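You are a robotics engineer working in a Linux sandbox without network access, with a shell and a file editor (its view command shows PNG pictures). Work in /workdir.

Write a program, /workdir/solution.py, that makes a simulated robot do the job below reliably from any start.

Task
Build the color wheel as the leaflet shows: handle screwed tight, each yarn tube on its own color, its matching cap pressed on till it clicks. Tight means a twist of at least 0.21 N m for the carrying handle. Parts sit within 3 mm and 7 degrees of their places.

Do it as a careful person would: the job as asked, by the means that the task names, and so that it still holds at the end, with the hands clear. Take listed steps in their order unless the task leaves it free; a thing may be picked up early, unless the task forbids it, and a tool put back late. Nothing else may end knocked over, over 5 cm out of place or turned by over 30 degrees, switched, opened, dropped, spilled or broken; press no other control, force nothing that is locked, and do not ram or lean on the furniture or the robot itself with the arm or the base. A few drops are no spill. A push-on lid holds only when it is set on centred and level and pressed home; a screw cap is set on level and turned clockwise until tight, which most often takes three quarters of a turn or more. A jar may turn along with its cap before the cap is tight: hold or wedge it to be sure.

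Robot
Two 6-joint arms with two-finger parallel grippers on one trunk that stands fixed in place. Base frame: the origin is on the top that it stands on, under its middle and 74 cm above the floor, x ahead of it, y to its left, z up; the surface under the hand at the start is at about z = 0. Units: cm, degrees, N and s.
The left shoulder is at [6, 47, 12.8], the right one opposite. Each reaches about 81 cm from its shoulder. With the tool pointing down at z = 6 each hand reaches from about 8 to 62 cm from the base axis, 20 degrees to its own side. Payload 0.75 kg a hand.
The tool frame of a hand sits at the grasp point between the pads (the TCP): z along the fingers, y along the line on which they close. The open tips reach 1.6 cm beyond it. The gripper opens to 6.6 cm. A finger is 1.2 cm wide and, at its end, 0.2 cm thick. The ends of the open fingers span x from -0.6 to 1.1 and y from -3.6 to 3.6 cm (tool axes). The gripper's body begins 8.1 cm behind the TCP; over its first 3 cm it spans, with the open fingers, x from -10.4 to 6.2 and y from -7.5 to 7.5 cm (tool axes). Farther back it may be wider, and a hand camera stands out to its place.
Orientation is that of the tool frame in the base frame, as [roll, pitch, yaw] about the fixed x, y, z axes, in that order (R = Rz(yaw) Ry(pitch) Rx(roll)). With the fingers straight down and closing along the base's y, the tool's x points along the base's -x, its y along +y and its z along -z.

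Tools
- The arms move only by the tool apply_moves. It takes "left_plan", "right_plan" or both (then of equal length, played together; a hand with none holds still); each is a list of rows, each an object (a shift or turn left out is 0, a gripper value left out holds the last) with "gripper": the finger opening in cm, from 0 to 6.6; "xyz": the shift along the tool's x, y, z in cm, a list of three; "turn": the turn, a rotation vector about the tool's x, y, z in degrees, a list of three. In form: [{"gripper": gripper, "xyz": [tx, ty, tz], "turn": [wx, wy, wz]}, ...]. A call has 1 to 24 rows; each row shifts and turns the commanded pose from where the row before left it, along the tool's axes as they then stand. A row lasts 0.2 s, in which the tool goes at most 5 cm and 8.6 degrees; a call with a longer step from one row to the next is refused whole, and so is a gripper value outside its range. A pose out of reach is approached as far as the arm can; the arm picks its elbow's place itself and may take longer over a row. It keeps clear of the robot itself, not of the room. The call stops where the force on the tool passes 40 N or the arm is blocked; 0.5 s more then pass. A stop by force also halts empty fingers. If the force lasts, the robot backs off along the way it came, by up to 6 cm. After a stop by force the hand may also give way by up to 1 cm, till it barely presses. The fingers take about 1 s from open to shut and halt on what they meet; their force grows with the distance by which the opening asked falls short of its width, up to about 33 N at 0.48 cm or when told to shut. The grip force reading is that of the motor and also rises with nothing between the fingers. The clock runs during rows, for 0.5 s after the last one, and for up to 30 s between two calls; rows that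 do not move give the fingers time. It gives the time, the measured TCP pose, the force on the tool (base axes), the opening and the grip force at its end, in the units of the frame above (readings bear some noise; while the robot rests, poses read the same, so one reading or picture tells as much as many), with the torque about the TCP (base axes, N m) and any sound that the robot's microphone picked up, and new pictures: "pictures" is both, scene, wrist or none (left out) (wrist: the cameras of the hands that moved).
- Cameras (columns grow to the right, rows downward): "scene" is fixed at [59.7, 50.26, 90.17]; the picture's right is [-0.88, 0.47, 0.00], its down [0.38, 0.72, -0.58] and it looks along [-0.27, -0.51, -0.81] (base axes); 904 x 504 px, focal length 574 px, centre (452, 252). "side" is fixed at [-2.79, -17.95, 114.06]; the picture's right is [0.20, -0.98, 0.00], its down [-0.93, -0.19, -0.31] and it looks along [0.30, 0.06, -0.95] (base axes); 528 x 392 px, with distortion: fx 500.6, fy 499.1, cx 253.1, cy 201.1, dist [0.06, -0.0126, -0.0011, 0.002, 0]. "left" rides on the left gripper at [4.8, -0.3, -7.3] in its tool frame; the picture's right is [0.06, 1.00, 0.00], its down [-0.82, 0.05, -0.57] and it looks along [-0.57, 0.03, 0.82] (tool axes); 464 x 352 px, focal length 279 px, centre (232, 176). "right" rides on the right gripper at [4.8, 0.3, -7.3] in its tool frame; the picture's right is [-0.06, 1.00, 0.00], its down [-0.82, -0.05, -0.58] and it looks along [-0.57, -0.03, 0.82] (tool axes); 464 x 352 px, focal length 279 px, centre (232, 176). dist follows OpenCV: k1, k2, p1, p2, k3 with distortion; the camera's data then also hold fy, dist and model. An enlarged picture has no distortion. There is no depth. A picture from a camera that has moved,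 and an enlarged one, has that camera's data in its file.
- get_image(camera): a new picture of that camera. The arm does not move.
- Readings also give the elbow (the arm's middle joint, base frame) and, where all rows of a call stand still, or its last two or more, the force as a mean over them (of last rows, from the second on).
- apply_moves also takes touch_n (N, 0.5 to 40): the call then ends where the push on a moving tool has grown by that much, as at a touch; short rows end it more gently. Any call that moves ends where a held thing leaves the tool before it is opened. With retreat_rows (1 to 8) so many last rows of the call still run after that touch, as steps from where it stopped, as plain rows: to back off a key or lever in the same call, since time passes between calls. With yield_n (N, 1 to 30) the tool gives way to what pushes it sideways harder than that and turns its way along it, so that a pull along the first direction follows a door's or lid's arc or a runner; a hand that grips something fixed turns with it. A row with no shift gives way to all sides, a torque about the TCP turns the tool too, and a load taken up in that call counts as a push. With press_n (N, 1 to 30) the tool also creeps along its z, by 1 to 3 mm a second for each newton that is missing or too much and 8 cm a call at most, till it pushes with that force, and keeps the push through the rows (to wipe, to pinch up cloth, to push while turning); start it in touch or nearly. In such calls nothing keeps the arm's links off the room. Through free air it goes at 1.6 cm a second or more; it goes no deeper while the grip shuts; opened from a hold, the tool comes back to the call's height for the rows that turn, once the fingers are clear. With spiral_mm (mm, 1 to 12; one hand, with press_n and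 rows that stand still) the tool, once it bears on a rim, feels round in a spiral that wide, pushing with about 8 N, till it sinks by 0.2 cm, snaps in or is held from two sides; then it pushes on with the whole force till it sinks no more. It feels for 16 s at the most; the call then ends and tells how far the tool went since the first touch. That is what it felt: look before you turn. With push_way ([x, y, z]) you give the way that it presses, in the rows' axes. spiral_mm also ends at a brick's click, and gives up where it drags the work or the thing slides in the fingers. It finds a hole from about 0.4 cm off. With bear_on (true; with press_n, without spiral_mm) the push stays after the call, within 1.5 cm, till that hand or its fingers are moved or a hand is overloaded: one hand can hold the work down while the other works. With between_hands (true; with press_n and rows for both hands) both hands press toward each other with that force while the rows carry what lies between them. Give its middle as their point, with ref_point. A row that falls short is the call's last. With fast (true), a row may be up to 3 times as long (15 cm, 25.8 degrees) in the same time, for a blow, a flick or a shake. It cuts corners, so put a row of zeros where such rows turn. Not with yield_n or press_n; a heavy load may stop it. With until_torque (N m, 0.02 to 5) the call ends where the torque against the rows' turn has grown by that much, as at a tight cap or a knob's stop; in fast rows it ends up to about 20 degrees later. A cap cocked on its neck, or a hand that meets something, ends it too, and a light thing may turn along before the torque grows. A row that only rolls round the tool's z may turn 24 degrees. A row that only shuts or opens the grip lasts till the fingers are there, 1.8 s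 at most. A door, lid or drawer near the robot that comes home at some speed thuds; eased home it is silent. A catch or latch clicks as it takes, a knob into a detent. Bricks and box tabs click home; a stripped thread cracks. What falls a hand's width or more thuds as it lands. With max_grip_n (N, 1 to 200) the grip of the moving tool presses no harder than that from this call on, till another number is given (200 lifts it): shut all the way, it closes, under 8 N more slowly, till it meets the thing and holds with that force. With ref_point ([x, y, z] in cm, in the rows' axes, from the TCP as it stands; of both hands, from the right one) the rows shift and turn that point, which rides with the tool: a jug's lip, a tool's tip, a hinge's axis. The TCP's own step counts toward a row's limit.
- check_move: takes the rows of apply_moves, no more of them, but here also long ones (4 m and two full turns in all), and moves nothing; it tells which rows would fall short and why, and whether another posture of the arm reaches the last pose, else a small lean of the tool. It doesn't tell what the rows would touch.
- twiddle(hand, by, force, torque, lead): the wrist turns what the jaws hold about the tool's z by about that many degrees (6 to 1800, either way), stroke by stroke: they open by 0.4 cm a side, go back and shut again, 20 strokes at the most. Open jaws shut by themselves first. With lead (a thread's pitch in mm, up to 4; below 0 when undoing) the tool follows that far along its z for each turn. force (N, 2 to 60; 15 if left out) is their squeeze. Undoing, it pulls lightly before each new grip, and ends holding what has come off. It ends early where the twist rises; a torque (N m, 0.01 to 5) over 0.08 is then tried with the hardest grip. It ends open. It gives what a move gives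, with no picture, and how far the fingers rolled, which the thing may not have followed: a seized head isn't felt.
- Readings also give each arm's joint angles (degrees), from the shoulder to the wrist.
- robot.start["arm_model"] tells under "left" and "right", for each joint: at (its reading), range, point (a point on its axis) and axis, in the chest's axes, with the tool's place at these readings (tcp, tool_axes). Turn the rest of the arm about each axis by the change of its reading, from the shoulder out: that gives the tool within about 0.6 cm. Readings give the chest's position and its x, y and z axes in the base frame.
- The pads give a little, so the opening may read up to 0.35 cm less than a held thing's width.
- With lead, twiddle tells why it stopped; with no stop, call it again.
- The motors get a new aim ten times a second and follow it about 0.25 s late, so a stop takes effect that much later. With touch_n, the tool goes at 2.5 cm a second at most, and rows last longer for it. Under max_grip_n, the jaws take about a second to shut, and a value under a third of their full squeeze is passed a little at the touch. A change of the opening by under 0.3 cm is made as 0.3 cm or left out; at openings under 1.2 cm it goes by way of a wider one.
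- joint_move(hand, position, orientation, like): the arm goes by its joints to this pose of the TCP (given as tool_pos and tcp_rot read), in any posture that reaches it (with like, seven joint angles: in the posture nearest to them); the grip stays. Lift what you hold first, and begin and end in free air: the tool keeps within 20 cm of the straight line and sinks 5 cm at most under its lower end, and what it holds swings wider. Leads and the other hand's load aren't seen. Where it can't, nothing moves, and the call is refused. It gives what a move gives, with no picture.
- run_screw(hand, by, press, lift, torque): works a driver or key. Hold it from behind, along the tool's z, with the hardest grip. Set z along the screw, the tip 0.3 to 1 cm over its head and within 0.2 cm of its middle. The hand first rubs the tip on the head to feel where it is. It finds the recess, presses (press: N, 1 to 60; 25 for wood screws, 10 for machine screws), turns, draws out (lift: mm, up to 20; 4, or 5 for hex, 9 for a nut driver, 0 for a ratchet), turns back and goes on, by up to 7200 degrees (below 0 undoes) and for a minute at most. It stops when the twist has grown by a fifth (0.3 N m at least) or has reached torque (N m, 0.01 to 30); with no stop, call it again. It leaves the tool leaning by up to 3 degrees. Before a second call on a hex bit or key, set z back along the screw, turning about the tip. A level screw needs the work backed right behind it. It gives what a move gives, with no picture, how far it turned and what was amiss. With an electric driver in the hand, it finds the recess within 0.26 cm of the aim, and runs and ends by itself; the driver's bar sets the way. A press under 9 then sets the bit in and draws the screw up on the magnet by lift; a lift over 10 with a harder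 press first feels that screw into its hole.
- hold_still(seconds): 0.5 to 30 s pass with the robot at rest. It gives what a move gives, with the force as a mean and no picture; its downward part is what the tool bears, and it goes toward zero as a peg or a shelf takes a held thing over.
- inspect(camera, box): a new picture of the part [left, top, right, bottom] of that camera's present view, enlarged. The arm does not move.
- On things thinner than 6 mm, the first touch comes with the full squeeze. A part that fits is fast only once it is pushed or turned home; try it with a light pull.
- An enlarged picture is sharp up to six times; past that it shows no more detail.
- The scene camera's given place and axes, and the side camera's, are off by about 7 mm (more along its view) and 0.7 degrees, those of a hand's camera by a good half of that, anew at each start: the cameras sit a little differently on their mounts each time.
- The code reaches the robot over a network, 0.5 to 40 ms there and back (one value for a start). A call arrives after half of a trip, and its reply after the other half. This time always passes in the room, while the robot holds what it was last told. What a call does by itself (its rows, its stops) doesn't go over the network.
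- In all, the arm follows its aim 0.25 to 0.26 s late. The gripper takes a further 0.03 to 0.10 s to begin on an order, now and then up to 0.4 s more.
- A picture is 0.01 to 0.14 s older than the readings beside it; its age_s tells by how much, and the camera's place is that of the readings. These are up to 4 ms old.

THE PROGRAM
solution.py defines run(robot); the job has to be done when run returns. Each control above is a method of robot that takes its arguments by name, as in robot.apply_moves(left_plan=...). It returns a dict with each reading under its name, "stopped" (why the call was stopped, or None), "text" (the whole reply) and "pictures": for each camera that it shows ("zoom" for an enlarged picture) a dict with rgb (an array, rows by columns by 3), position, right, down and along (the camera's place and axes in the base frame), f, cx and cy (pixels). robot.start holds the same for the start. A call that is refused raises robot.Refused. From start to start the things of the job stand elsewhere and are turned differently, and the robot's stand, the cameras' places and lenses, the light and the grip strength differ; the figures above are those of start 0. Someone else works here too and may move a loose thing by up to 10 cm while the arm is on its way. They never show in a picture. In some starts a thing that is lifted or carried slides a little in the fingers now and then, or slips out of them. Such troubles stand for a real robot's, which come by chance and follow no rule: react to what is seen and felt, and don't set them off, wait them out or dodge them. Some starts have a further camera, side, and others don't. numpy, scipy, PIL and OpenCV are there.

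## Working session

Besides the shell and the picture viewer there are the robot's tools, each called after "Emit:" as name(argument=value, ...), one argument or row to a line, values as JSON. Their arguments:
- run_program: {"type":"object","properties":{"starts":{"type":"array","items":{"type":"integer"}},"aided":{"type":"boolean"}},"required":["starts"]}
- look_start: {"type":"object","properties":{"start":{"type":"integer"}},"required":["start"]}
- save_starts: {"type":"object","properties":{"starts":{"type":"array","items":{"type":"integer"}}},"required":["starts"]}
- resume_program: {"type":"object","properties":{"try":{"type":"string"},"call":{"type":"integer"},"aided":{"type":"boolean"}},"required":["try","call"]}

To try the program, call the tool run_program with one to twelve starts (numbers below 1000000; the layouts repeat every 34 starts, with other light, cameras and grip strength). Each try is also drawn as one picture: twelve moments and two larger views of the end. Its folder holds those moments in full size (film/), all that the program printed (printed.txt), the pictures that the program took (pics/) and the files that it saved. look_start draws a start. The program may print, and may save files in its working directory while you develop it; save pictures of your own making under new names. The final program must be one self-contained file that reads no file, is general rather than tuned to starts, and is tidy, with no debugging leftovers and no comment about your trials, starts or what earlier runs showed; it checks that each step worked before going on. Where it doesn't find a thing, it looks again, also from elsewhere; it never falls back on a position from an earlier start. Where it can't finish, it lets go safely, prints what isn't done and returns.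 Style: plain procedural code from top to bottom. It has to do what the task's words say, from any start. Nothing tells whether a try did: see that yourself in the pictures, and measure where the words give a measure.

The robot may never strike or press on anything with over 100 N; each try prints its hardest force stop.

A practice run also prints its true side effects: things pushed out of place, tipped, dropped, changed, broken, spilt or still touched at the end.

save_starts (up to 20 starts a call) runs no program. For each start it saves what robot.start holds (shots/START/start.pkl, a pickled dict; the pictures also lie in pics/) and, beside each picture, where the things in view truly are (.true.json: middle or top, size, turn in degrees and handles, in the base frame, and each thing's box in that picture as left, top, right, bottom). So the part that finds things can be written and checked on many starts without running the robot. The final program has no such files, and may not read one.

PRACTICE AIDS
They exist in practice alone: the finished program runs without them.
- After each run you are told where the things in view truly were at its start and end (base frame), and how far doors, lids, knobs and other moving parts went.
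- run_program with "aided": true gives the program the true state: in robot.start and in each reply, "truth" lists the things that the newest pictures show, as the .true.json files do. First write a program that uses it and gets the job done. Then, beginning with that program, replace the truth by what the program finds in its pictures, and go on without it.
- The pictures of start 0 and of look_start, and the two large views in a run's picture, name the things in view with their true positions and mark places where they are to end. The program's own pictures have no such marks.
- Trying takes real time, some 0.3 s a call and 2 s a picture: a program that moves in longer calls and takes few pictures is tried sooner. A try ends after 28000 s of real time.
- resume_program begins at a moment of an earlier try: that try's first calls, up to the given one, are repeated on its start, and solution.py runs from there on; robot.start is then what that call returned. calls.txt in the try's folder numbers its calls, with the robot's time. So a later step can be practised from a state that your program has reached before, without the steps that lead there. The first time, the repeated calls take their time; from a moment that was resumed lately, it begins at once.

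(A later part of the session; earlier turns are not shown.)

Emit:
run_program(
  starts=[3406,3412,3413,3414,3415,3416,3417,3418,3419,3428,3430,3433],
)

```text
start 3406: the program ran to its end; ended at 1070 s after 806 calls; force stops 0; side effects: none; picture: runs/059_start3406/film.png
truly, at the start (base frame, cm): color wheel base middle [24.8, -6.1, 4.3], turned -6.0 degrees; long spacer middle [21.8, -25.6, 2.9], turned -21.0 degrees; tube guide plate middle [27.1, -42.5, 2.4], turned -66.0 degrees; red yarn tube middle [27.6, 35.8, 5.6], turned 62.0 degrees; orange yarn tube middle [27.0, 11.9, 5.6], turned -115.0 degrees; yellow yarn tube middle [46.3, 30.2, 5.6], turned 83.0 degrees; green yarn tube middle [51.9, 19.7, 1.2], turned -88.0 degrees; blue yarn tube middle [21.5, 14.4, 5.6], turned -60.0 degrees; purple yarn tube middle [44.6, 11.9, 5.6], turned 153.0 degrees; carrying handle middle [31.2, -25.5, 2.3], turned -128.0 degrees; red tube cap middle [36.4, 37.7, 1.6], turned -23.0 degrees; orange tube cap middle [32.2, 30.3, 1.6], turned 86.0 degrees; yellow tube cap middle [44.0, 38.2, 1.6], turned -88.0 degrees; green tube cap middle [20.3, 38.7, 1.3], turned -142.0 degrees; blue tube cap middle [37.0, 10.3, 1.3], turned -110.0 degrees; purple tube cap middle [23.6, 30.2, 1.6], turned -101.0 degrees
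truly, at the end (base frame, cm): color wheel base middle [24.8, -6.1, 4.3], turned -6.0 degrees; long spacer middle [24.8, -6.1, 3.1], turned -66.0 degrees; tube guide plate middle [24.8, -6.1, 6.2], turned -65.0 degrees; red yarn tube middle [25.4, 0.0, 5.8], turned 48.0 degrees; orange yarn tube middle [30.5, -3.6, 5.8], turned -42.0 degrees; yellow yarn tube middle [29.8, -9.7, 5.8], turned -74.0 degrees; green yarn tube middle [24.2, -12.2, 5.8], turned -8.0 degrees; blue yarn tube middle [19.1, -8.6, 5.8], turned -15.0 degrees; purple yarn tube middle [19.7, -2.4, 5.8], turned -177.0 degrees; carrying handle middle [24.8, -6.1, 10.5], turned 103.0 degrees; red tube cap middle [25.4, 0.0, 10.0], turned -9.0 degrees; orange tube cap middle [30.5, -3.6, 10.0], turned -96.0 degrees; yellow tube cap middle [29.8, -9.7, 10.0], turned -12.0 degrees; green tube cap middle [24.2, -12.2, 10.0], turned -128.0 degrees; blue tube cap middle [19.1, -8.6, 10.0], turned -166.0 degrees; purple tube cap middle [19.7, -2.4, 10.0], turned -70.0 degrees
The color wheel is built.

start 3412: the program ran to its end; ended at 1098 s after 847 calls; force stops 0; side effects: none; picture: runs/059_start3412/film.png
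truly, at the start (base frame, cm): color wheel base middle [21.9, -12.4, 4.3], turned 0.0 degrees; long spacer middle [48.2, -25.3, 1.5], turned -40.0 degrees; tube guide plate middle [33.4, -47.9, 2.6], turned -71.0 degrees; red yarn tube middle [44.3, 8.0, 5.6], turned -16.0 degrees; orange yarn tube middle [30.2, 29.4, 5.6], turned -133.0 degrees; yellow yarn tube middle [46.8, 40.0, 1.3], turned 176.0 degrees; green yarn tube middle [28.0, 12.0, 5.6], turned 43.0 degrees; blue yarn tube middle [28.5, 39.5, 1.2], turned 180.0 degrees; purple yarn tube middle [29.3, 20.0, 5.6], turned 84.0 degrees; carrying handle middle [40.9, -33.1, 2.3], turned 10.0 degrees; red tube cap middle [21.1, 33.4, 1.6], turned 151.0 degrees; orange tube cap middle [37.6, 34.8, 1.3], turned -165.0 degrees; yellow tube cap middle [32.4, 6.4, 1.6], turned -60.0 degrees; green tube cap middle [20.3, 19.4, 1.6], turned 172.0 degrees; blue tube cap middle [19.4, 13.5, 1.4], turned 17.0 degrees; purple tube cap middle [38.4, 7.5, 1.6], turned -18.0 degrees
truly, at the end (base frame, cm): color wheel base middle [21.9, -12.4, 4.3], turned 0.0 degrees; long spacer middle [21.9, -12.4, 3.1], turned -136.0 degrees; tube guide plate middle [21.9, -12.4, 6.2], turned -60.0 degrees; red yarn tube middle [21.9, -6.3, 5.8], turned -15.0 degrees; orange yarn tube middle [27.2, -9.4, 5.8], turned 109.0 degrees; yellow yarn tube middle [27.3, -15.5, 5.8], turned -114.0 degrees; green yarn tube middle [21.9, -18.6, 5.8], turned 27.0 degrees; blue yarn tube middle [16.5, -15.5, 5.8], turned 170.0 degrees; purple yarn tube middle [16.5, -9.4, 5.8], turned 99.0 degrees; carrying handle middle [21.9, -12.4, 10.5], turned -99.0 degrees; red tube cap middle [21.9, -6.3, 10.0], turned -29.0 degrees; orange tube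 cap middle [27.2, -9.4, 10.0], turned 15.0 degrees; yellow tube cap middle [27.3, -15.5, 10.0], turned 86.0 degrees; green tube cap middle [21.9, -18.6, 10.0], turned 91.0 degrees; blue tube cap middle [16.5, -15.5, 10.0], turned -104.0 degrees; purple tube cap middle [16.5, -9.4, 10.0], turned -138.0 degrees
The color wheel is built.

start 3413: the program ran to its end; ended at 1194 s after 937 calls; force stops 0; side effects: none; picture: runs/059_start3413/film.png
truly, at the start (base frame, cm): color wheel base middle [30.7, -7.8, 4.3], turned -96.0 degrees; long spacer middle [38.7, -30.8, 2.9], turned -171.0 degrees; tube guide plate middle [36.6, -44.7, 2.6], turned 162.0 degrees; red yarn tube middle [12.4, 6.1, 1.3], turned -12.0 degrees; orange yarn tube middle [51.7, 17.5, 1.2], turned -85.0 degrees; yellow yarn tube middle [21.9, 31.4, 5.6], turned 135.0 degrees; green yarn tube middle [39.4, 36.9, 5.6], turned -174.0 degrees; blue yarn tube middle [32.2, 5.3, 1.8], turned 1.0 degrees; purple yarn tube middle [27.7, 37.1, 5.6], turned -108.0 degrees; carrying handle middle [32.4, -27.6, 2.3], turned 19.0 degrees; red tube cap middle [47.4, 34.1, 1.4], turned 179.0 degrees; orange tube cap middle [32.7, 39.8, 1.3], turned -1.0 degrees; yellow tube cap middle [40.6, 11.8, 1.6], turned 8.0 degrees; green tube cap middle [19.1, 36.8, 1.3], turned -25.0 degrees; blue tube cap middle [46.9, 10.2, 1.2], turned -98.0 degrees; purple tube cap middle [23.4, 16.8, 1.6], turned 139.0 degrees
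truly, at the end (base frame, cm): color wheel base middle [30.7, -7.8, 4.3], turned -96.0 degrees; long spacer middle [30.6, -7.8, 3.1], turned -126.0 degrees; tube guide plate middle [30.7, -7.8, 6.2], turned -96.0 degrees; red yarn tube middle [36.8, -8.4, 5.8], turned -64.0 degrees; orange yarn tube middle [33.2, -13.4, 5.8], turned 65.0 degrees; yellow yarn tube middle [26.9, -12.7, 5.8], turned 22.0 degrees; green yarn tube middle [24.5, -7.1, 5.8], turned 170.0 degrees; blue yarn tube middle [28.1, -2.2, 5.8], turned 63.0 degrees; purple yarn tube middle [34.3, -2.8, 5.8], turned -153.0 degrees; carrying handle middle [30.7, -7.8, 10.5], turned 131.0 degrees; red tube cap middle [36.8, -8.4, 10.0], turned 58.0 degrees; orange tube cap middle [33.2, -13.4, 10.0], turned -29.0 degrees; yellow tube cap middle [27.0, -12.7, 10.0], turned -36.0 degrees; green tube cap middle [24.5, -7.1, 10.0], turned -145.0 degrees; blue tube cap middle [28.1, -2.2, 10.0], turned -74.0 degrees; purple tube cap middle [34.3, -2.8, 10.0], turned -58.0 degrees
The color wheel is built.

start 3414: the program ran to its end; ended at 1026 s after 811 calls; force stops 0; side effects: none; picture: runs/059_start3414/film.png
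truly, at the start (base frame, cm): color wheel base middle [20.8, 9.3, 4.3], turned 102.0 degrees; long spacer middle [21.9, -4.6, 1.5], turned 174.0 degrees; tube guide plate middle [23.5, -28.5, 2.1], turned 29.0 degrees; red yarn tube middle [46.3, 39.8, 5.6], turned 85.0 degrees; orange yarn tube middle [36.0, 32.3, 5.6], turned -94.0 degrees; yellow yarn tube middle [35.9, 21.0, 1.3], turned 1.0 degrees; green yarn tube middle [43.0, 28.1, 5.6], turned -108.0 degrees; blue yarn tube middle [39.3, 59.2, 1.3], turned 2.0 degrees; purple yarn tube middle [29.5, 33.8, 5.6], turned 40.0 degrees; carrying handle middle [41.0, -21.0, 2.3], turned 66.0 degrees; red tube cap middle [29.2, 51.6, 1.6], turned 29.0 degrees; orange tube cap middle [29.3, 40.7, 1.6], turned -146.0 degrees; yellow tube cap middle [24.3, 27.5, 1.6], turned -28.0 degrees; green tube cap middle [23.1, 40.7, 1.6], turned -94.0 degrees; blue tube cap middle [22.1, 32.7, 1.6], turned -179.0 degrees; purple tube cap middle [23.0, 53.3, 1.6], turned -75.0 degrees
truly, at the end (base frame, cm): color wheel base middle [20.8, 9.3, 4.3], turned 102.0 degrees; long spacer middle [20.8, 9.3, 3.1], turned 122.0 degrees; tube guide plate middle [20.8, 9.3, 6.2], turned 42.0 degrees; red yarn tube middle [14.8, 7.9, 5.8], turned 85.0 degrees; orange yarn tube middle [16.7, 13.8, 5.8], turned -79.0 degrees; yellow yarn tube middle [22.7, 15.1, 5.8], turned 127.0 degrees; green yarn tube middle [26.8, 10.6, 5.8], turned -92.0 degrees; blue yarn tube middle [24.9, 4.7, 5.8], turned -83.0 degrees; purple yarn tube middle [18.9, 3.4, 5.8], turned 11.0 degrees; carrying handle middle [20.8, 9.3, 10.5], turned 38.0 degrees; red tube cap middle [14.8, 7.9, 10.0], turned 0.0 degrees; orange tube cap middle [16.7,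 13.8, 10.0], turned -148.0 degrees; yellow tube cap middle [22.7, 15.1, 10.0], turned -134.0 degrees; green tube cap middle [26.8, 10.6, 10.0], turned -120.0 degrees; blue tube cap middle [24.9, 4.7, 10.0], turned -150.0 degrees; purple tube cap middle [18.9, 3.4, 10.0], turned -148.0 degrees
The color wheel is built.

start 3415: the program ran to its end; ended at 1081 s after 849 calls; force stops 0; side effects: none; picture: runs/059_start3415/film.png
truly, at the start (base frame, cm): color wheel base middle [26.7, -11.0, 4.3], turned -166.0 degrees; long spacer middle [26.7, -51.6, 2.9], turned 117.0 degrees; tube guide plate middle [41.0, -50.6, 2.4], turned 174.0 degrees; red yarn tube middle [46.4, 17.8, 5.6], turned -140.0 degrees; orange yarn tube middle [43.2, 0.0, 1.2], turned 178.0 degrees; yellow yarn tube middle [28.4, 17.9, 5.6], turned 7.0 degrees; green yarn tube middle [28.5, 13.8, 5.6], turned 99.0 degrees; blue yarn tube middle [37.9, 33.5, 5.6], turned -88.0 degrees; purple yarn tube middle [21.9, 24.5, 5.6], turned 73.0 degrees; carrying handle middle [39.5, -33.8, 2.3], turned 42.0 degrees; red tube cap middle [18.9, 11.5, 1.3], turned 69.0 degrees; orange tube cap middle [37.2, 9.0, 1.6], turned 12.0 degrees; yellow tube cap middle [28.4, 7.5, 1.6], turned -16.0 degrees; green tube cap middle [23.3, 17.4, 1.6], turned -33.0 degrees; blue tube cap middle [26.0, 33.5, 1.6], turned 128.0 degrees; purple tube cap middle [47.4, 29.9, 1.4], turned -28.0 degrees
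truly, at the end (base frame, cm): color wheel base middle [26.7, -11.0, 4.3], turned -166.0 degrees; long spacer middle [26.7, -11.0, 3.1], turned 146.0 degrees; tube guide plate middle [26.7, -11.0, 6.2], turned -166.0 degrees; red yarn tube middle [28.2, -17.0, 5.8], turned 133.0 degrees; orange yarn tube middle [22.3, -15.4, 5.8], turned -73.0 degrees; yellow yarn tube middle [20.7, -9.3, 5.8], turned 38.0 degrees; green yarn tube middle [25.2, -5.0, 5.8], turned 115.0 degrees; blue yarn tube middle [31.1, -6.7, 5.8], turned -131.0 degrees; purple yarn tube middle [32.7, -12.7, 5.8], turned 23.0 degrees; carrying handle middle [26.7, -11.0, 10.5], turned -53.0 degrees; red tube cap middle [28.2, -17.0, 10.0], turned 69.0 degrees; orange tube cap middle [22.3, -15.4, 10.0], turned 149.0 degrees; yellow tube cap middle [20.7, -9.3, 10.0], turned 150.0 degrees; green tube cap middle [25.2, -5.0, 10.0], turned -19.0 degrees; blue tube cap middle [31.1, -6.7, 10.0], turned -124.0 degrees; purple tube cap middle [32.7, -12.7, 10.0], turned -176.0 degrees
The color wheel is built.

start 3416: the program ran to its end; ended at 1092 s after 844 calls; force stops 0; side effects: none; picture: runs/059_start3416/film.png
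truly, at the start (base frame, cm): color wheel base middle [26.9, -10.1, 4.3], turned -19.0 degrees; long spacer middle [30.1, -32.9, 2.9], turned -124.0 degrees; tube guide plate middle [34.7, -49.2, 2.6], turned -33.0 degrees; red yarn tube middle [50.6, 12.5, 4.3], turned -71.0 degrees; orange yarn tube middle [21.0, 17.6, 5.6], turned -68.0 degrees; yellow yarn tube middle [31.1, 28.1, 5.6], turned -78.0 degrees; green yarn tube middle [21.1, 10.8, 5.6], turned -136.0 degrees; blue yarn tube middle [33.2, 17.6, 5.6], turned -131.0 degrees; purple yarn tube middle [37.0, 8.4, 5.6], turned -170.0 degrees; carrying handle middle [36.7, -29.8, 2.3], turned -103.0 degrees; red tube cap middle [42.8, 34.5, 1.4], turned -171.0 degrees; orange tube cap middle [30.8, 6.5, 1.6], turned 1.0 degrees; yellow tube cap middle [26.2, 17.7, 1.6], turned 159.0 degrees; green tube cap middle [20.6, 34.0, 1.3], turned 79.0 degrees; blue tube cap middle [20.2, 23.5, 1.6], turned -109.0 degrees; purple tube cap middle [43.3, 7.1, 1.6], turned -86.0 degrees
truly, at the end (base frame, cm): color wheel base middle [26.8, -10.1, 4.3], turned -19.0 degrees; long spacer middle [26.8, -10.1, 3.1], turned -142.0 degrees; tube guide plate middle [26.8, -10.1, 6.2], turned -19.0 degrees; red yarn tube middle [28.8, -4.3, 5.8], turned 128.0 degrees; orange yarn tube middle [32.9, -9.0, 5.8], turned -154.0 degrees; yellow yarn tube middle [30.9, -14.8, 5.8], turned 114.0 degrees; green yarn tube middle [24.8, -16.0, 5.8], turned 179.0 degrees; blue yarn tube middle [20.7, -11.3, 5.8], turned -131.0 degrees; purple yarn tube middle [22.8, -5.5, 5.8], turned -155.0 degrees; carrying handle middle [26.8, -10.1, 10.5], turned -132.0 degrees; red tube cap middle [28.8, -4.3, 10.0], turned 27.0 degrees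; orange tube cap middle [32.9, -9.0, 10.0], turned 165.0 degrees; yellow tube cap middle [30.9, -14.8, 10.0], turned 55.0 degrees; green tube cap middle [24.8, -16.0, 10.0], turned -16.0 degrees; blue tube cap middle [20.7, -11.3, 10.0], turned 102.0 degrees; purple tube cap middle [22.8, -5.5, 10.0], turned -27.0 degrees
The color wheel is built.

start 3417: the program ran to its end; ended at 1185 s after 918 calls; force stops 0; side effects: none; picture: runs/059_start3417/film.png
truly, at the start (base frame, cm): color wheel base middle [31.4, -6.5, 4.3], turned -104.0 degrees; long spacer middle [26.3, -24.2, 2.9], turned -48.0 degrees; tube guide plate middle [30.5, -45.0, 2.6], turned 166.0 degrees; red yarn tube middle [31.5, 44.0, 1.2], turned 0.0 degrees; orange yarn tube middle [47.3, 4.6, 1.3], turned 6.0 degrees; yellow yarn tube middle [31.1, 17.3, 5.6], turned 36.0 degrees; green yarn tube middle [45.1, 45.6, 1.2], turned 1.0 degrees; blue yarn tube middle [46.3, 15.0, 5.6], turned 26.0 degrees; purple yarn tube middle [25.1, 19.9, 5.6], turned 25.0 degrees; carrying handle middle [26.9, -31.6, 2.3], turned 101.0 degrees; red tube cap middle [28.9, 24.4, 1.6], turned 86.0 degrees; orange tube cap middle [33.2, 31.7, 1.6], turned 143.0 degrees; yellow tube cap middle [22.0, 11.9, 1.6], turned -74.0 degrees; green tube cap middle [40.0, 10.1, 1.3], turned 75.0 degrees; blue tube cap middle [20.6, 34.2, 1.6], turned -125.0 degrees; purple tube cap middle [30.8, 10.0, 1.3], turned 70.0 degrees
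truly, at the end (base frame, cm): color wheel base middle [31.4, -6.7, 4.3], turned -105.0 degrees; long spacer middle [31.4, -6.6, 3.1], turned -71.0 degrees; tube guide plate middle [31.4, -6.7, 6.2], turned -165.0 degrees; red yarn tube middle [37.4, -8.2, 5.8], turned 50.0 degrees; orange yarn tube middle [33.1, -12.6, 5.8], turned 49.0 degrees; yellow yarn tube middle [27.0, -11.1, 5.8], turned -59.0 degrees; green yarn tube middle [25.5, -5.1, 5.8], turned 59.0 degrees; blue yarn tube middle [29.8, -0.7, 5.8], turned 41.0 degrees; purple yarn tube middle [35.8, -2.3, 5.8], turned -6.0 degrees; carrying handle middle [31.4, -6.7, 10.5], turned -78.0 degrees; red tube cap middle [37.4, -8.2, 10.0], turned 0.0 degrees; orange tube cap middle [33.1, -12.6, 10.0], turned 44.0 degrees; yellow tube cap middle [27.0, -11.1, 10.0], turned 75.0 degrees; green tube cap middle [25.5, -5.1, 10.0], turned 149.0 degrees; blue tube cap middle [29.8, -0.7, 10.0], turned -124.0 degrees; purple tube cap middle [35.8, -2.3, 10.0], turned 59.0 degrees
orange tube: the orange tube is not where it was
The color wheel is built.

start 3418: the program ran to its end; ended at 1110 s after 840 calls; force stops 0; side effects: none; picture: runs/059_start3418/film.png
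truly, at the start (base frame, cm): color wheel base middle [28.3, -11.6, 4.3], turned 180.0 degrees; long spacer middle [41.9, -34.9, 2.9], turned -85.0 degrees; tube guide plate middle [26.8, -50.6, 2.5], turned -84.0 degrees; red yarn tube middle [32.2, 16.9, 5.6], turned 146.0 degrees; orange yarn tube middle [13.7, 8.0, 1.2], turned -90.0 degrees; yellow yarn tube middle [23.6, 26.7, 5.6], turned -59.0 degrees; green yarn tube middle [38.7, 33.1, 5.6], turned 165.0 degrees; blue yarn tube middle [33.0, 10.3, 5.6], turned 140.0 degrees; purple yarn tube middle [43.0, 27.5, 5.6], turned -90.0 degrees; carrying handle middle [43.7, -42.1, 2.3], turned 101.0 degrees; red tube cap middle [27.5, 7.4, 1.6], turned 21.0 degrees; orange tube cap middle [45.3, 5.2, 1.3], turned 35.0 degrees; yellow tube cap middle [47.8, 21.4, 1.3], turned -108.0 degrees; green tube cap middle [19.6, 34.3, 1.2], turned -3.0 degrees; blue tube cap middle [36.4, 5.3, 1.3], turned 178.0 degrees; purple tube cap middle [28.5, 33.4, 1.6], turned -95.0 degrees
truly, at the end (base frame, cm): color wheel base middle [28.3, -11.6, 4.3], turned 180.0 degrees; long spacer middle [28.3, -11.6, 3.1], turned -86.0 degrees; tube guide plate middle [28.3, -11.6, 6.2], turned -120.0 degrees; red yarn tube middle [28.3, -17.8, 5.8], turned 50.0 degrees; orange yarn tube middle [22.9, -14.7, 5.8], turned -33.0 degrees; yellow yarn tube middle [22.9, -8.6, 5.8], turned -44.0 degrees; green yarn tube middle [28.3, -5.5, 5.8], turned 135.0 degrees; blue yarn tube middle [33.6, -8.5, 5.8], turned -101.0 degrees; purple yarn tube middle [33.6, -14.7, 5.8], turned 169.0 degrees; carrying handle middle [28.3, -11.6, 10.5], turned -117.0 degrees; red tube cap middle [28.3, -17.8, 10.0], turned -114.0 degrees; orange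 tube cap middle [22.9, -14.7, 10.0], turned -53.0 degrees; yellow tube cap middle [22.9, -8.6, 10.0], turned -134.0 degrees; green tube cap middle [28.3, -5.5, 10.0], turned -161.0 degrees; blue tube cap middle [33.6, -8.5, 10.0], turned 114.0 degrees; purple tube cap middle [33.6, -14.7, 10.0], turned 131.0 degrees
orange tube: the fingers met something on their way to the orange tube
orange tube: the left arm was stopped: stopped in row 5 (left hand): the held thing left the tool; the commanded pose is now the measured one
The color wheel is built.

start 3419: the program ran to its end; ended at 1230 s after 947 calls; force stops 0; side effects: none; picture: runs/059_start3419/film.png
truly, at the start (base frame, cm): color wheel base middle [33.5, -11.6, 4.3], turned -92.0 degrees; long spacer middle [45.7, -33.0, 2.9], turned 81.0 degrees; tube guide plate middle [27.0, -48.2, 2.4], turned 11.0 degrees; red yarn tube middle [49.2, 0.8, 1.3], turned -171.0 degrees; orange yarn tube middle [30.9, 13.7, 5.6], turned 55.0 degrees; yellow yarn tube middle [34.4, 32.7, 5.6], turned -82.0 degrees; green yarn tube middle [27.3, 8.7, 5.6], turned 76.0 degrees; blue yarn tube middle [34.9, 0.3, 2.0], turned 168.0 degrees; purple yarn tube middle [39.4, 32.8, 5.6], turned 69.0 degrees; carrying handle middle [35.8, -28.4, 2.2], turned -15.0 degrees; red tube cap middle [24.9, 17.5, 1.6], turned 3.0 degrees; orange tube cap middle [44.8, 32.8, 1.6], turned -93.0 degrees; yellow tube cap middle [20.0, 32.8, 1.3], turned -146.0 degrees; green tube cap middle [33.4, 24.9, 1.6], turned 118.0 degrees; blue tube cap middle [22.2, 7.7, 1.6], turned -175.0 degrees; purple tube cap middle [29.8, 32.5, 1.6], turned 4.0 degrees
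truly, at the end (base frame, cm): color wheel base middle [33.4, -11.6, 4.3], turned -92.0 degrees; long spacer middle [33.4, -11.6, 3.1], turned 96.0 degrees; tube guide plate middle [33.4, -11.6, 6.2], turned 27.0 degrees; red yarn tube middle [39.6, -11.8, 5.8], turned -46.0 degrees; orange yarn tube middle [36.3, -17.0, 5.8], turned 46.0 degrees; yellow yarn tube middle [30.1, -16.7, 5.8], turned -150.0 degrees; green yarn tube middle [27.3, -11.3, 5.8], turned 16.0 degrees; blue yarn tube middle [30.6, -6.1, 5.8], turned 43.0 degrees; purple yarn tube middle [36.8, -6.3, 5.8], turned 25.0 degrees; carrying handle middle [33.4, -11.6, 10.5], turned 50.0 degrees; red tube cap middle [39.6, -11.8, 10.0], turned -54.0 degrees; orange tube cap middle [36.3, -17.0, 10.0], turned -89.0 degrees; yellow tube cap middle [30.1, -16.7, 10.0], turned 79.0 degrees; green tube cap middle [27.3, -11.3, 10.0], turned 71.0 degrees; blue tube cap middle [30.6, -6.1, 10.0], turned 109.0 degrees; purple tube cap middle [36.8, -6.3, 10.0], turned 152.0 degrees
handle: the handle does not sit in the hand as it should
The color wheel is built.

start 3428: the program ran to its end; ended at 1367 s after 1052 calls; force stops 0; side effects: none; picture: runs/059_start3428/film.png
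truly, at the start (base frame, cm): color wheel base middle [31.4, -9.8, 4.3], turned -93.0 degrees; long spacer middle [31.9, -23.9, 1.5], turned -175.0 degrees; tube guide plate middle [37.5, -47.4, 2.6], turned 11.0 degrees; red yarn tube middle [50.0, 7.6, 4.3], turned -86.0 degrees; orange yarn tube middle [22.0, 26.0, 5.6], turned -28.0 degrees; yellow yarn tube middle [24.3, 15.3, 5.6], turned 100.0 degrees; green yarn tube middle [28.8, 16.9, 5.6], turned -12.0 degrees; blue yarn tube middle [38.5, 31.9, 5.6], turned 130.0 degrees; purple yarn tube middle [52.9, 19.8, 1.2], turned -90.0 degrees; carrying handle middle [22.1, -28.9, 2.2], turned -6.0 degrees; red tube cap middle [43.9, 32.9, 1.6], turned -13.0 degrees; orange tube cap middle [28.2, 22.5, 1.6], turned 90.0 degrees; yellow tube cap middle [29.3, 32.9, 1.6], turned 140.0 degrees; green tube cap middle [20.8, 7.2, 1.6], turned -48.0 degrees; blue tube cap middle [39.0, 6.7, 1.6], turned 155.0 degrees; purple tube cap middle [18.8, 19.3, 1.3], turned 132.0 degrees
truly, at the end (base frame, cm): color wheel base middle [31.4, -9.8, 4.3], turned -93.0 degrees; long spacer middle [31.4, -9.7, 3.1], turned 74.0 degrees; tube guide plate middle [31.4, -9.8, 6.2], turned -33.0 degrees; red yarn tube middle [37.6, -10.0, 5.8], turned 128.0 degrees; orange yarn tube middle [34.2, -15.2, 5.8], turned 166.0 degrees; yellow yarn tube middle [28.1, -15.0, 5.8], turned -60.0 degrees; green yarn tube middle [25.2, -9.5, 5.8], turned 2.0 degrees; blue yarn tube middle [28.5, -4.3, 5.8], turned 129.0 degrees; purple yarn tube middle [34.7, -4.6, 5.8], turned 86.0 degrees; carrying handle middle [31.4, -9.8, 10.5], turned 180.0 degrees; red tube cap middle [37.6, -10.0, 10.0], turned -45.0 degrees; orange tube cap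 middle [34.2, -15.2, 10.0], turned 60.0 degrees; yellow tube cap middle [28.1, -15.0, 10.0], turned 30.0 degrees; green tube cap middle [25.2, -9.5, 10.0], turned -94.0 degrees; blue tube cap middle [28.5, -4.3, 10.0], turned -132.0 degrees; purple tube cap middle [34.7, -4.6, 10.0], turned -135.0 degrees
orange cap: the orange cap is not where it was
The color wheel is built.

start 3430: the program ran to its end; ended at 1156 s after 897 calls; force stops 0; side effects: none; picture: runs/059_start3430/film.png
truly, at the start (base frame, cm): color wheel base middle [32.0, -14.6, 4.3], turned -5.0 degrees; long spacer middle [20.9, -33.2, 2.9], turned 44.0 degrees; tube guide plate middle [27.7, -48.5, 2.4], turned -1.0 degrees; red yarn tube middle [40.9, 28.1, 5.6], turned 23.0 degrees; orange yarn tube middle [52.5, 19.2, 1.2], turned 91.0 degrees; yellow yarn tube middle [24.2, -4.0, 1.3], turned 156.0 degrees; green yarn tube middle [13.0, 24.5, 1.2], turned 90.0 degrees; blue yarn tube middle [32.8, 16.2, 5.6], turned 85.0 degrees; purple yarn tube middle [33.1, 20.9, 5.6], turned -14.0 degrees; carrying handle middle [49.3, -37.7, 1.5], turned 23.0 degrees; red tube cap middle [23.3, 7.5, 1.6], turned -90.0 degrees; orange tube cap middle [26.4, 28.2, 1.6], turned -90.0 degrees; yellow tube cap middle [42.7, 2.5, 1.6], turned -73.0 degrees; green tube cap middle [21.7, 15.0, 1.6], turned 105.0 degrees; blue tube cap middle [47.8, 25.0, 1.3], turned -168.0 degrees; purple tube cap middle [34.1, 27.3, 1.6], turned -55.0 degrees
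truly, at the end (base frame, cm): color wheel base middle [31.9, -14.6, 4.3], turned -5.0 degrees; long spacer middle [32.0, -14.6, 3.1], turned 23.0 degrees; tube guide plate middle [31.9, -14.6, 6.2], turned -5.0 degrees; red yarn tube middle [32.4, -8.4, 5.8], turned -6.0 degrees; orange yarn tube middle [37.6, -12.0, 5.8], turned -59.0 degrees; yellow yarn tube middle [37.1, -18.1, 5.8], turned -1.0 degrees; green yarn tube middle [31.5, -20.7, 5.8], turned -156.0 degrees; blue yarn tube middle [26.3, -17.2, 5.8], turned -21.0 degrees; purple yarn tube middle [26.9, -11.0, 5.8], turned -13.0 degrees; carrying handle middle [31.9, -14.6, 10.5], turned -24.0 degrees; red tube cap middle [32.4, -8.4, 10.0], turned 119.0 degrees; orange tube cap middle [37.6, -12.0, 10.0], turned 180.0 degrees; yellow tube cap middle [37.1, -18.1, 10.0], turned 3.0 degrees; green tube cap middle [31.5, -20.7, 10.0], turned 105.0 degrees; blue tube cap middle [26.3, -17.2, 10.0], turned 73.0 degrees; purple tube cap middle [26.9, -11.0, 10.0], turned 112.0 degrees
The color wheel is built.

start 3433: the program ran to its end; ended at 922 s after 735 calls; force stops 0; side effects: none; picture: runs/059_start3433/film.png
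truly, at the start (base frame, cm): color wheel base middle [33.9, 7.6, 4.3], turned 10.0 degrees; long spacer middle [46.5, -21.1, 2.9], turned 13.0 degrees; tube guide plate middle [24.7, -29.4, 2.2], turned -82.0 degrees; red yarn tube middle [23.6, 27.4, 5.6], turned -33.0 degrees; orange yarn tube middle [22.1, 40.6, 5.6], turned -36.0 degrees; yellow yarn tube middle [32.6, 26.5, 5.6], turned -64.0 degrees; green yarn tube middle [19.9, 32.6, 5.6], turned -124.0 degrees; blue yarn tube middle [45.6, 26.9, 5.6], turned -135.0 degrees; purple yarn tube middle [33.2, 38.3, 5.6], turned -26.0 degrees; carrying handle middle [46.3, -12.7, 2.2], turned -26.0 degrees; red tube cap middle [37.8, 27.4, 1.6], turned -162.0 degrees; orange tube cap middle [26.6, 51.4, 1.6], turned 165.0 degrees; yellow tube cap middle [32.1, 44.8, 1.6], turned 53.0 degrees; green tube cap middle [35.0, 53.7, 1.6], turned -103.0 degrees; blue tube cap middle [20.2, 47.1, 1.6], turned 9.0 degrees; purple tube cap middle [47.9, 36.1, 1.2], turned -111.0 degrees
truly, at the end (base frame, cm): color wheel base middle [33.9, 7.6, 4.3], turned 10.0 degrees; long spacer middle [33.9, 7.7, 3.1], turned 28.0 degrees; tube guide plate middle [33.9, 7.6, 6.2], turned 9.0 degrees; red yarn tube middle [32.9, 13.7, 5.8], turned -33.0 degrees; orange yarn tube middle [38.6, 11.6, 5.8], turned -6.0 degrees; yellow yarn tube middle [39.6, 5.4, 5.8], turned -46.0 degrees; green yarn tube middle [34.9, 1.5, 5.8], turned -123.0 degrees; blue yarn tube middle [29.1, 3.7, 5.8], turned -105.0 degrees; purple yarn tube middle [28.0, 9.8, 5.8], turned -26.0 degrees; carrying handle middle [33.9, 7.6, 10.5], turned 35.0 degrees; red tube cap middle [32.9, 13.7, 10.0], turned -118.0 degrees; orange tube cap middle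 [38.6, 11.6, 10.0], turned 150.0 degrees; yellow tube cap middle [39.6, 5.4, 10.0], turned 8.0 degrees; green tube cap middle [34.9, 1.5, 10.0], turned -101.0 degrees; blue tube cap middle [29.1, 3.7, 10.0], turned 26.0 degrees; purple tube cap middle [28.0, 9.8, 10.0], turned 56.0 degrees
The color wheel is built.
```

View /workdir/runs/059_start3418/film.png

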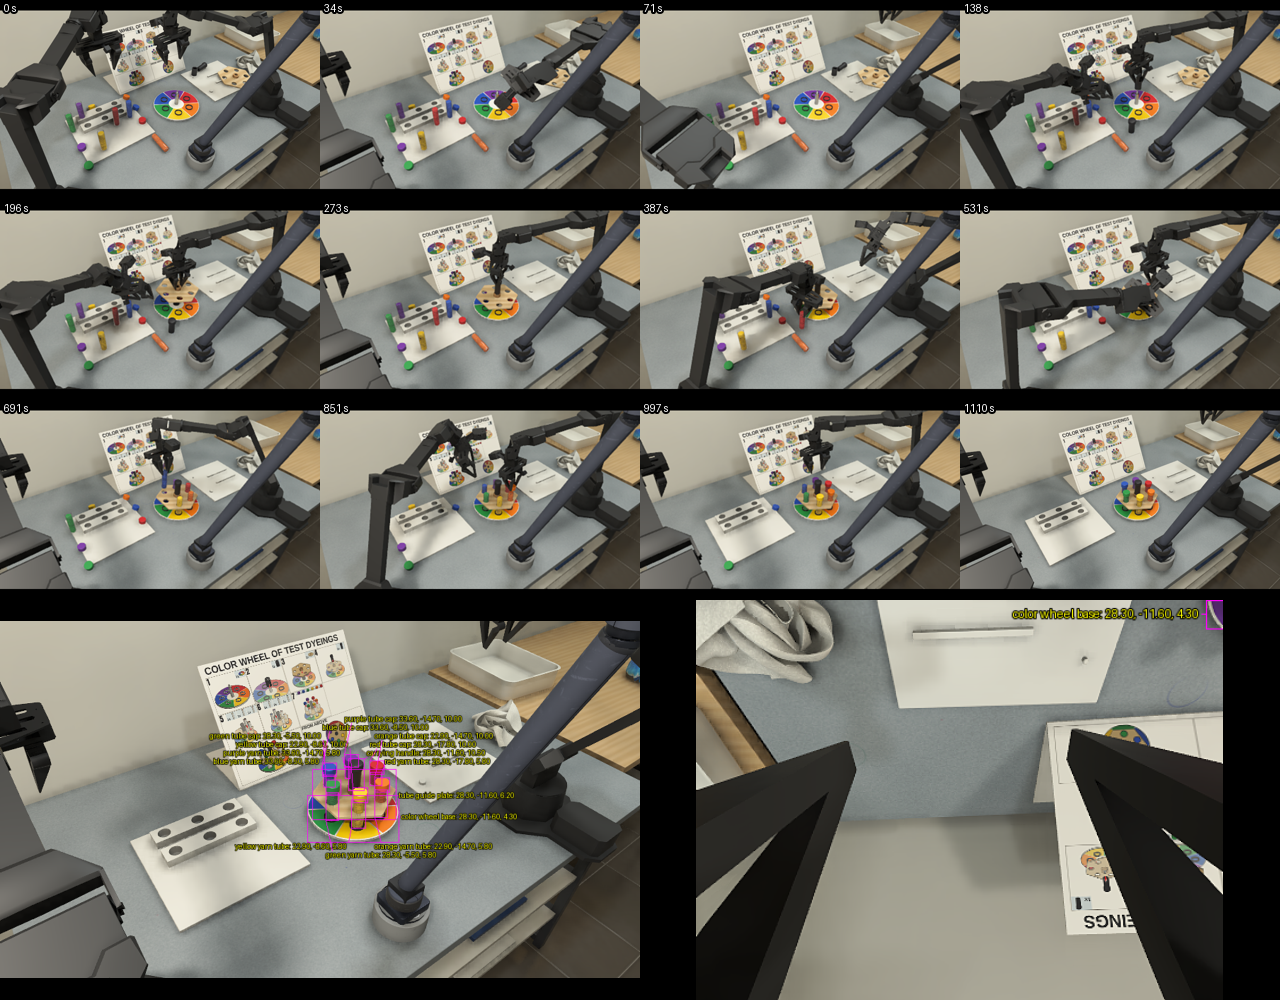

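```bash
cd /workdir; cmp solution.py runs/059_start3418/solution.py && echo same as tried; wc -l solution.py; grep -n -E "^(import|from) " solution.py; grep -c -E "open\(|pickle|truth|/workdir" solution.py; for d in runs/059_*; do echo "$d: $(tr '\n' '|' < $d/printed.txt | cut -c1-200)"; done
```

```text
same as tried
2496 solution.py
8:import itertools
9:import math
10:import re
11:from types import SimpleNamespace as Record
13:import cv2
14:import numpy as np
15:from scipy.optimize import least_squares
16:from scipy.signal import fftconvolve
17:from scipy.spatial.distance import cdist
18:from scipy.spatial.transform import Rotation
0
runs/059_start3406: The color wheel is built.|
runs/059_start3412: The color wheel is built.|
runs/059_start3413: The color wheel is built.|
runs/059_start3414: The color wheel is built.|
runs/059_start3415: The color wheel is built.|
runs/059_start3416: The color wheel is built.|
runs/059_start3417: orange tube: the orange tube is not where it was|The color wheel is built.|
runs/059_start3418: orange tube: the fingers met something on their way to the orange tube|orange tube: the left arm was stopped: stopped in row 5 (left hand): the held thing left the tool; the commanded pose is now the 
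runs/059_start3419: handle: the handle does not sit in the hand as it should|The color wheel is built.|
runs/059_start3428: orange cap: the orange cap is not where it was|The color wheel is built.|
runs/059_start3430: The color wheel is built.|
runs/059_start3433: The color wheel is built.|
```

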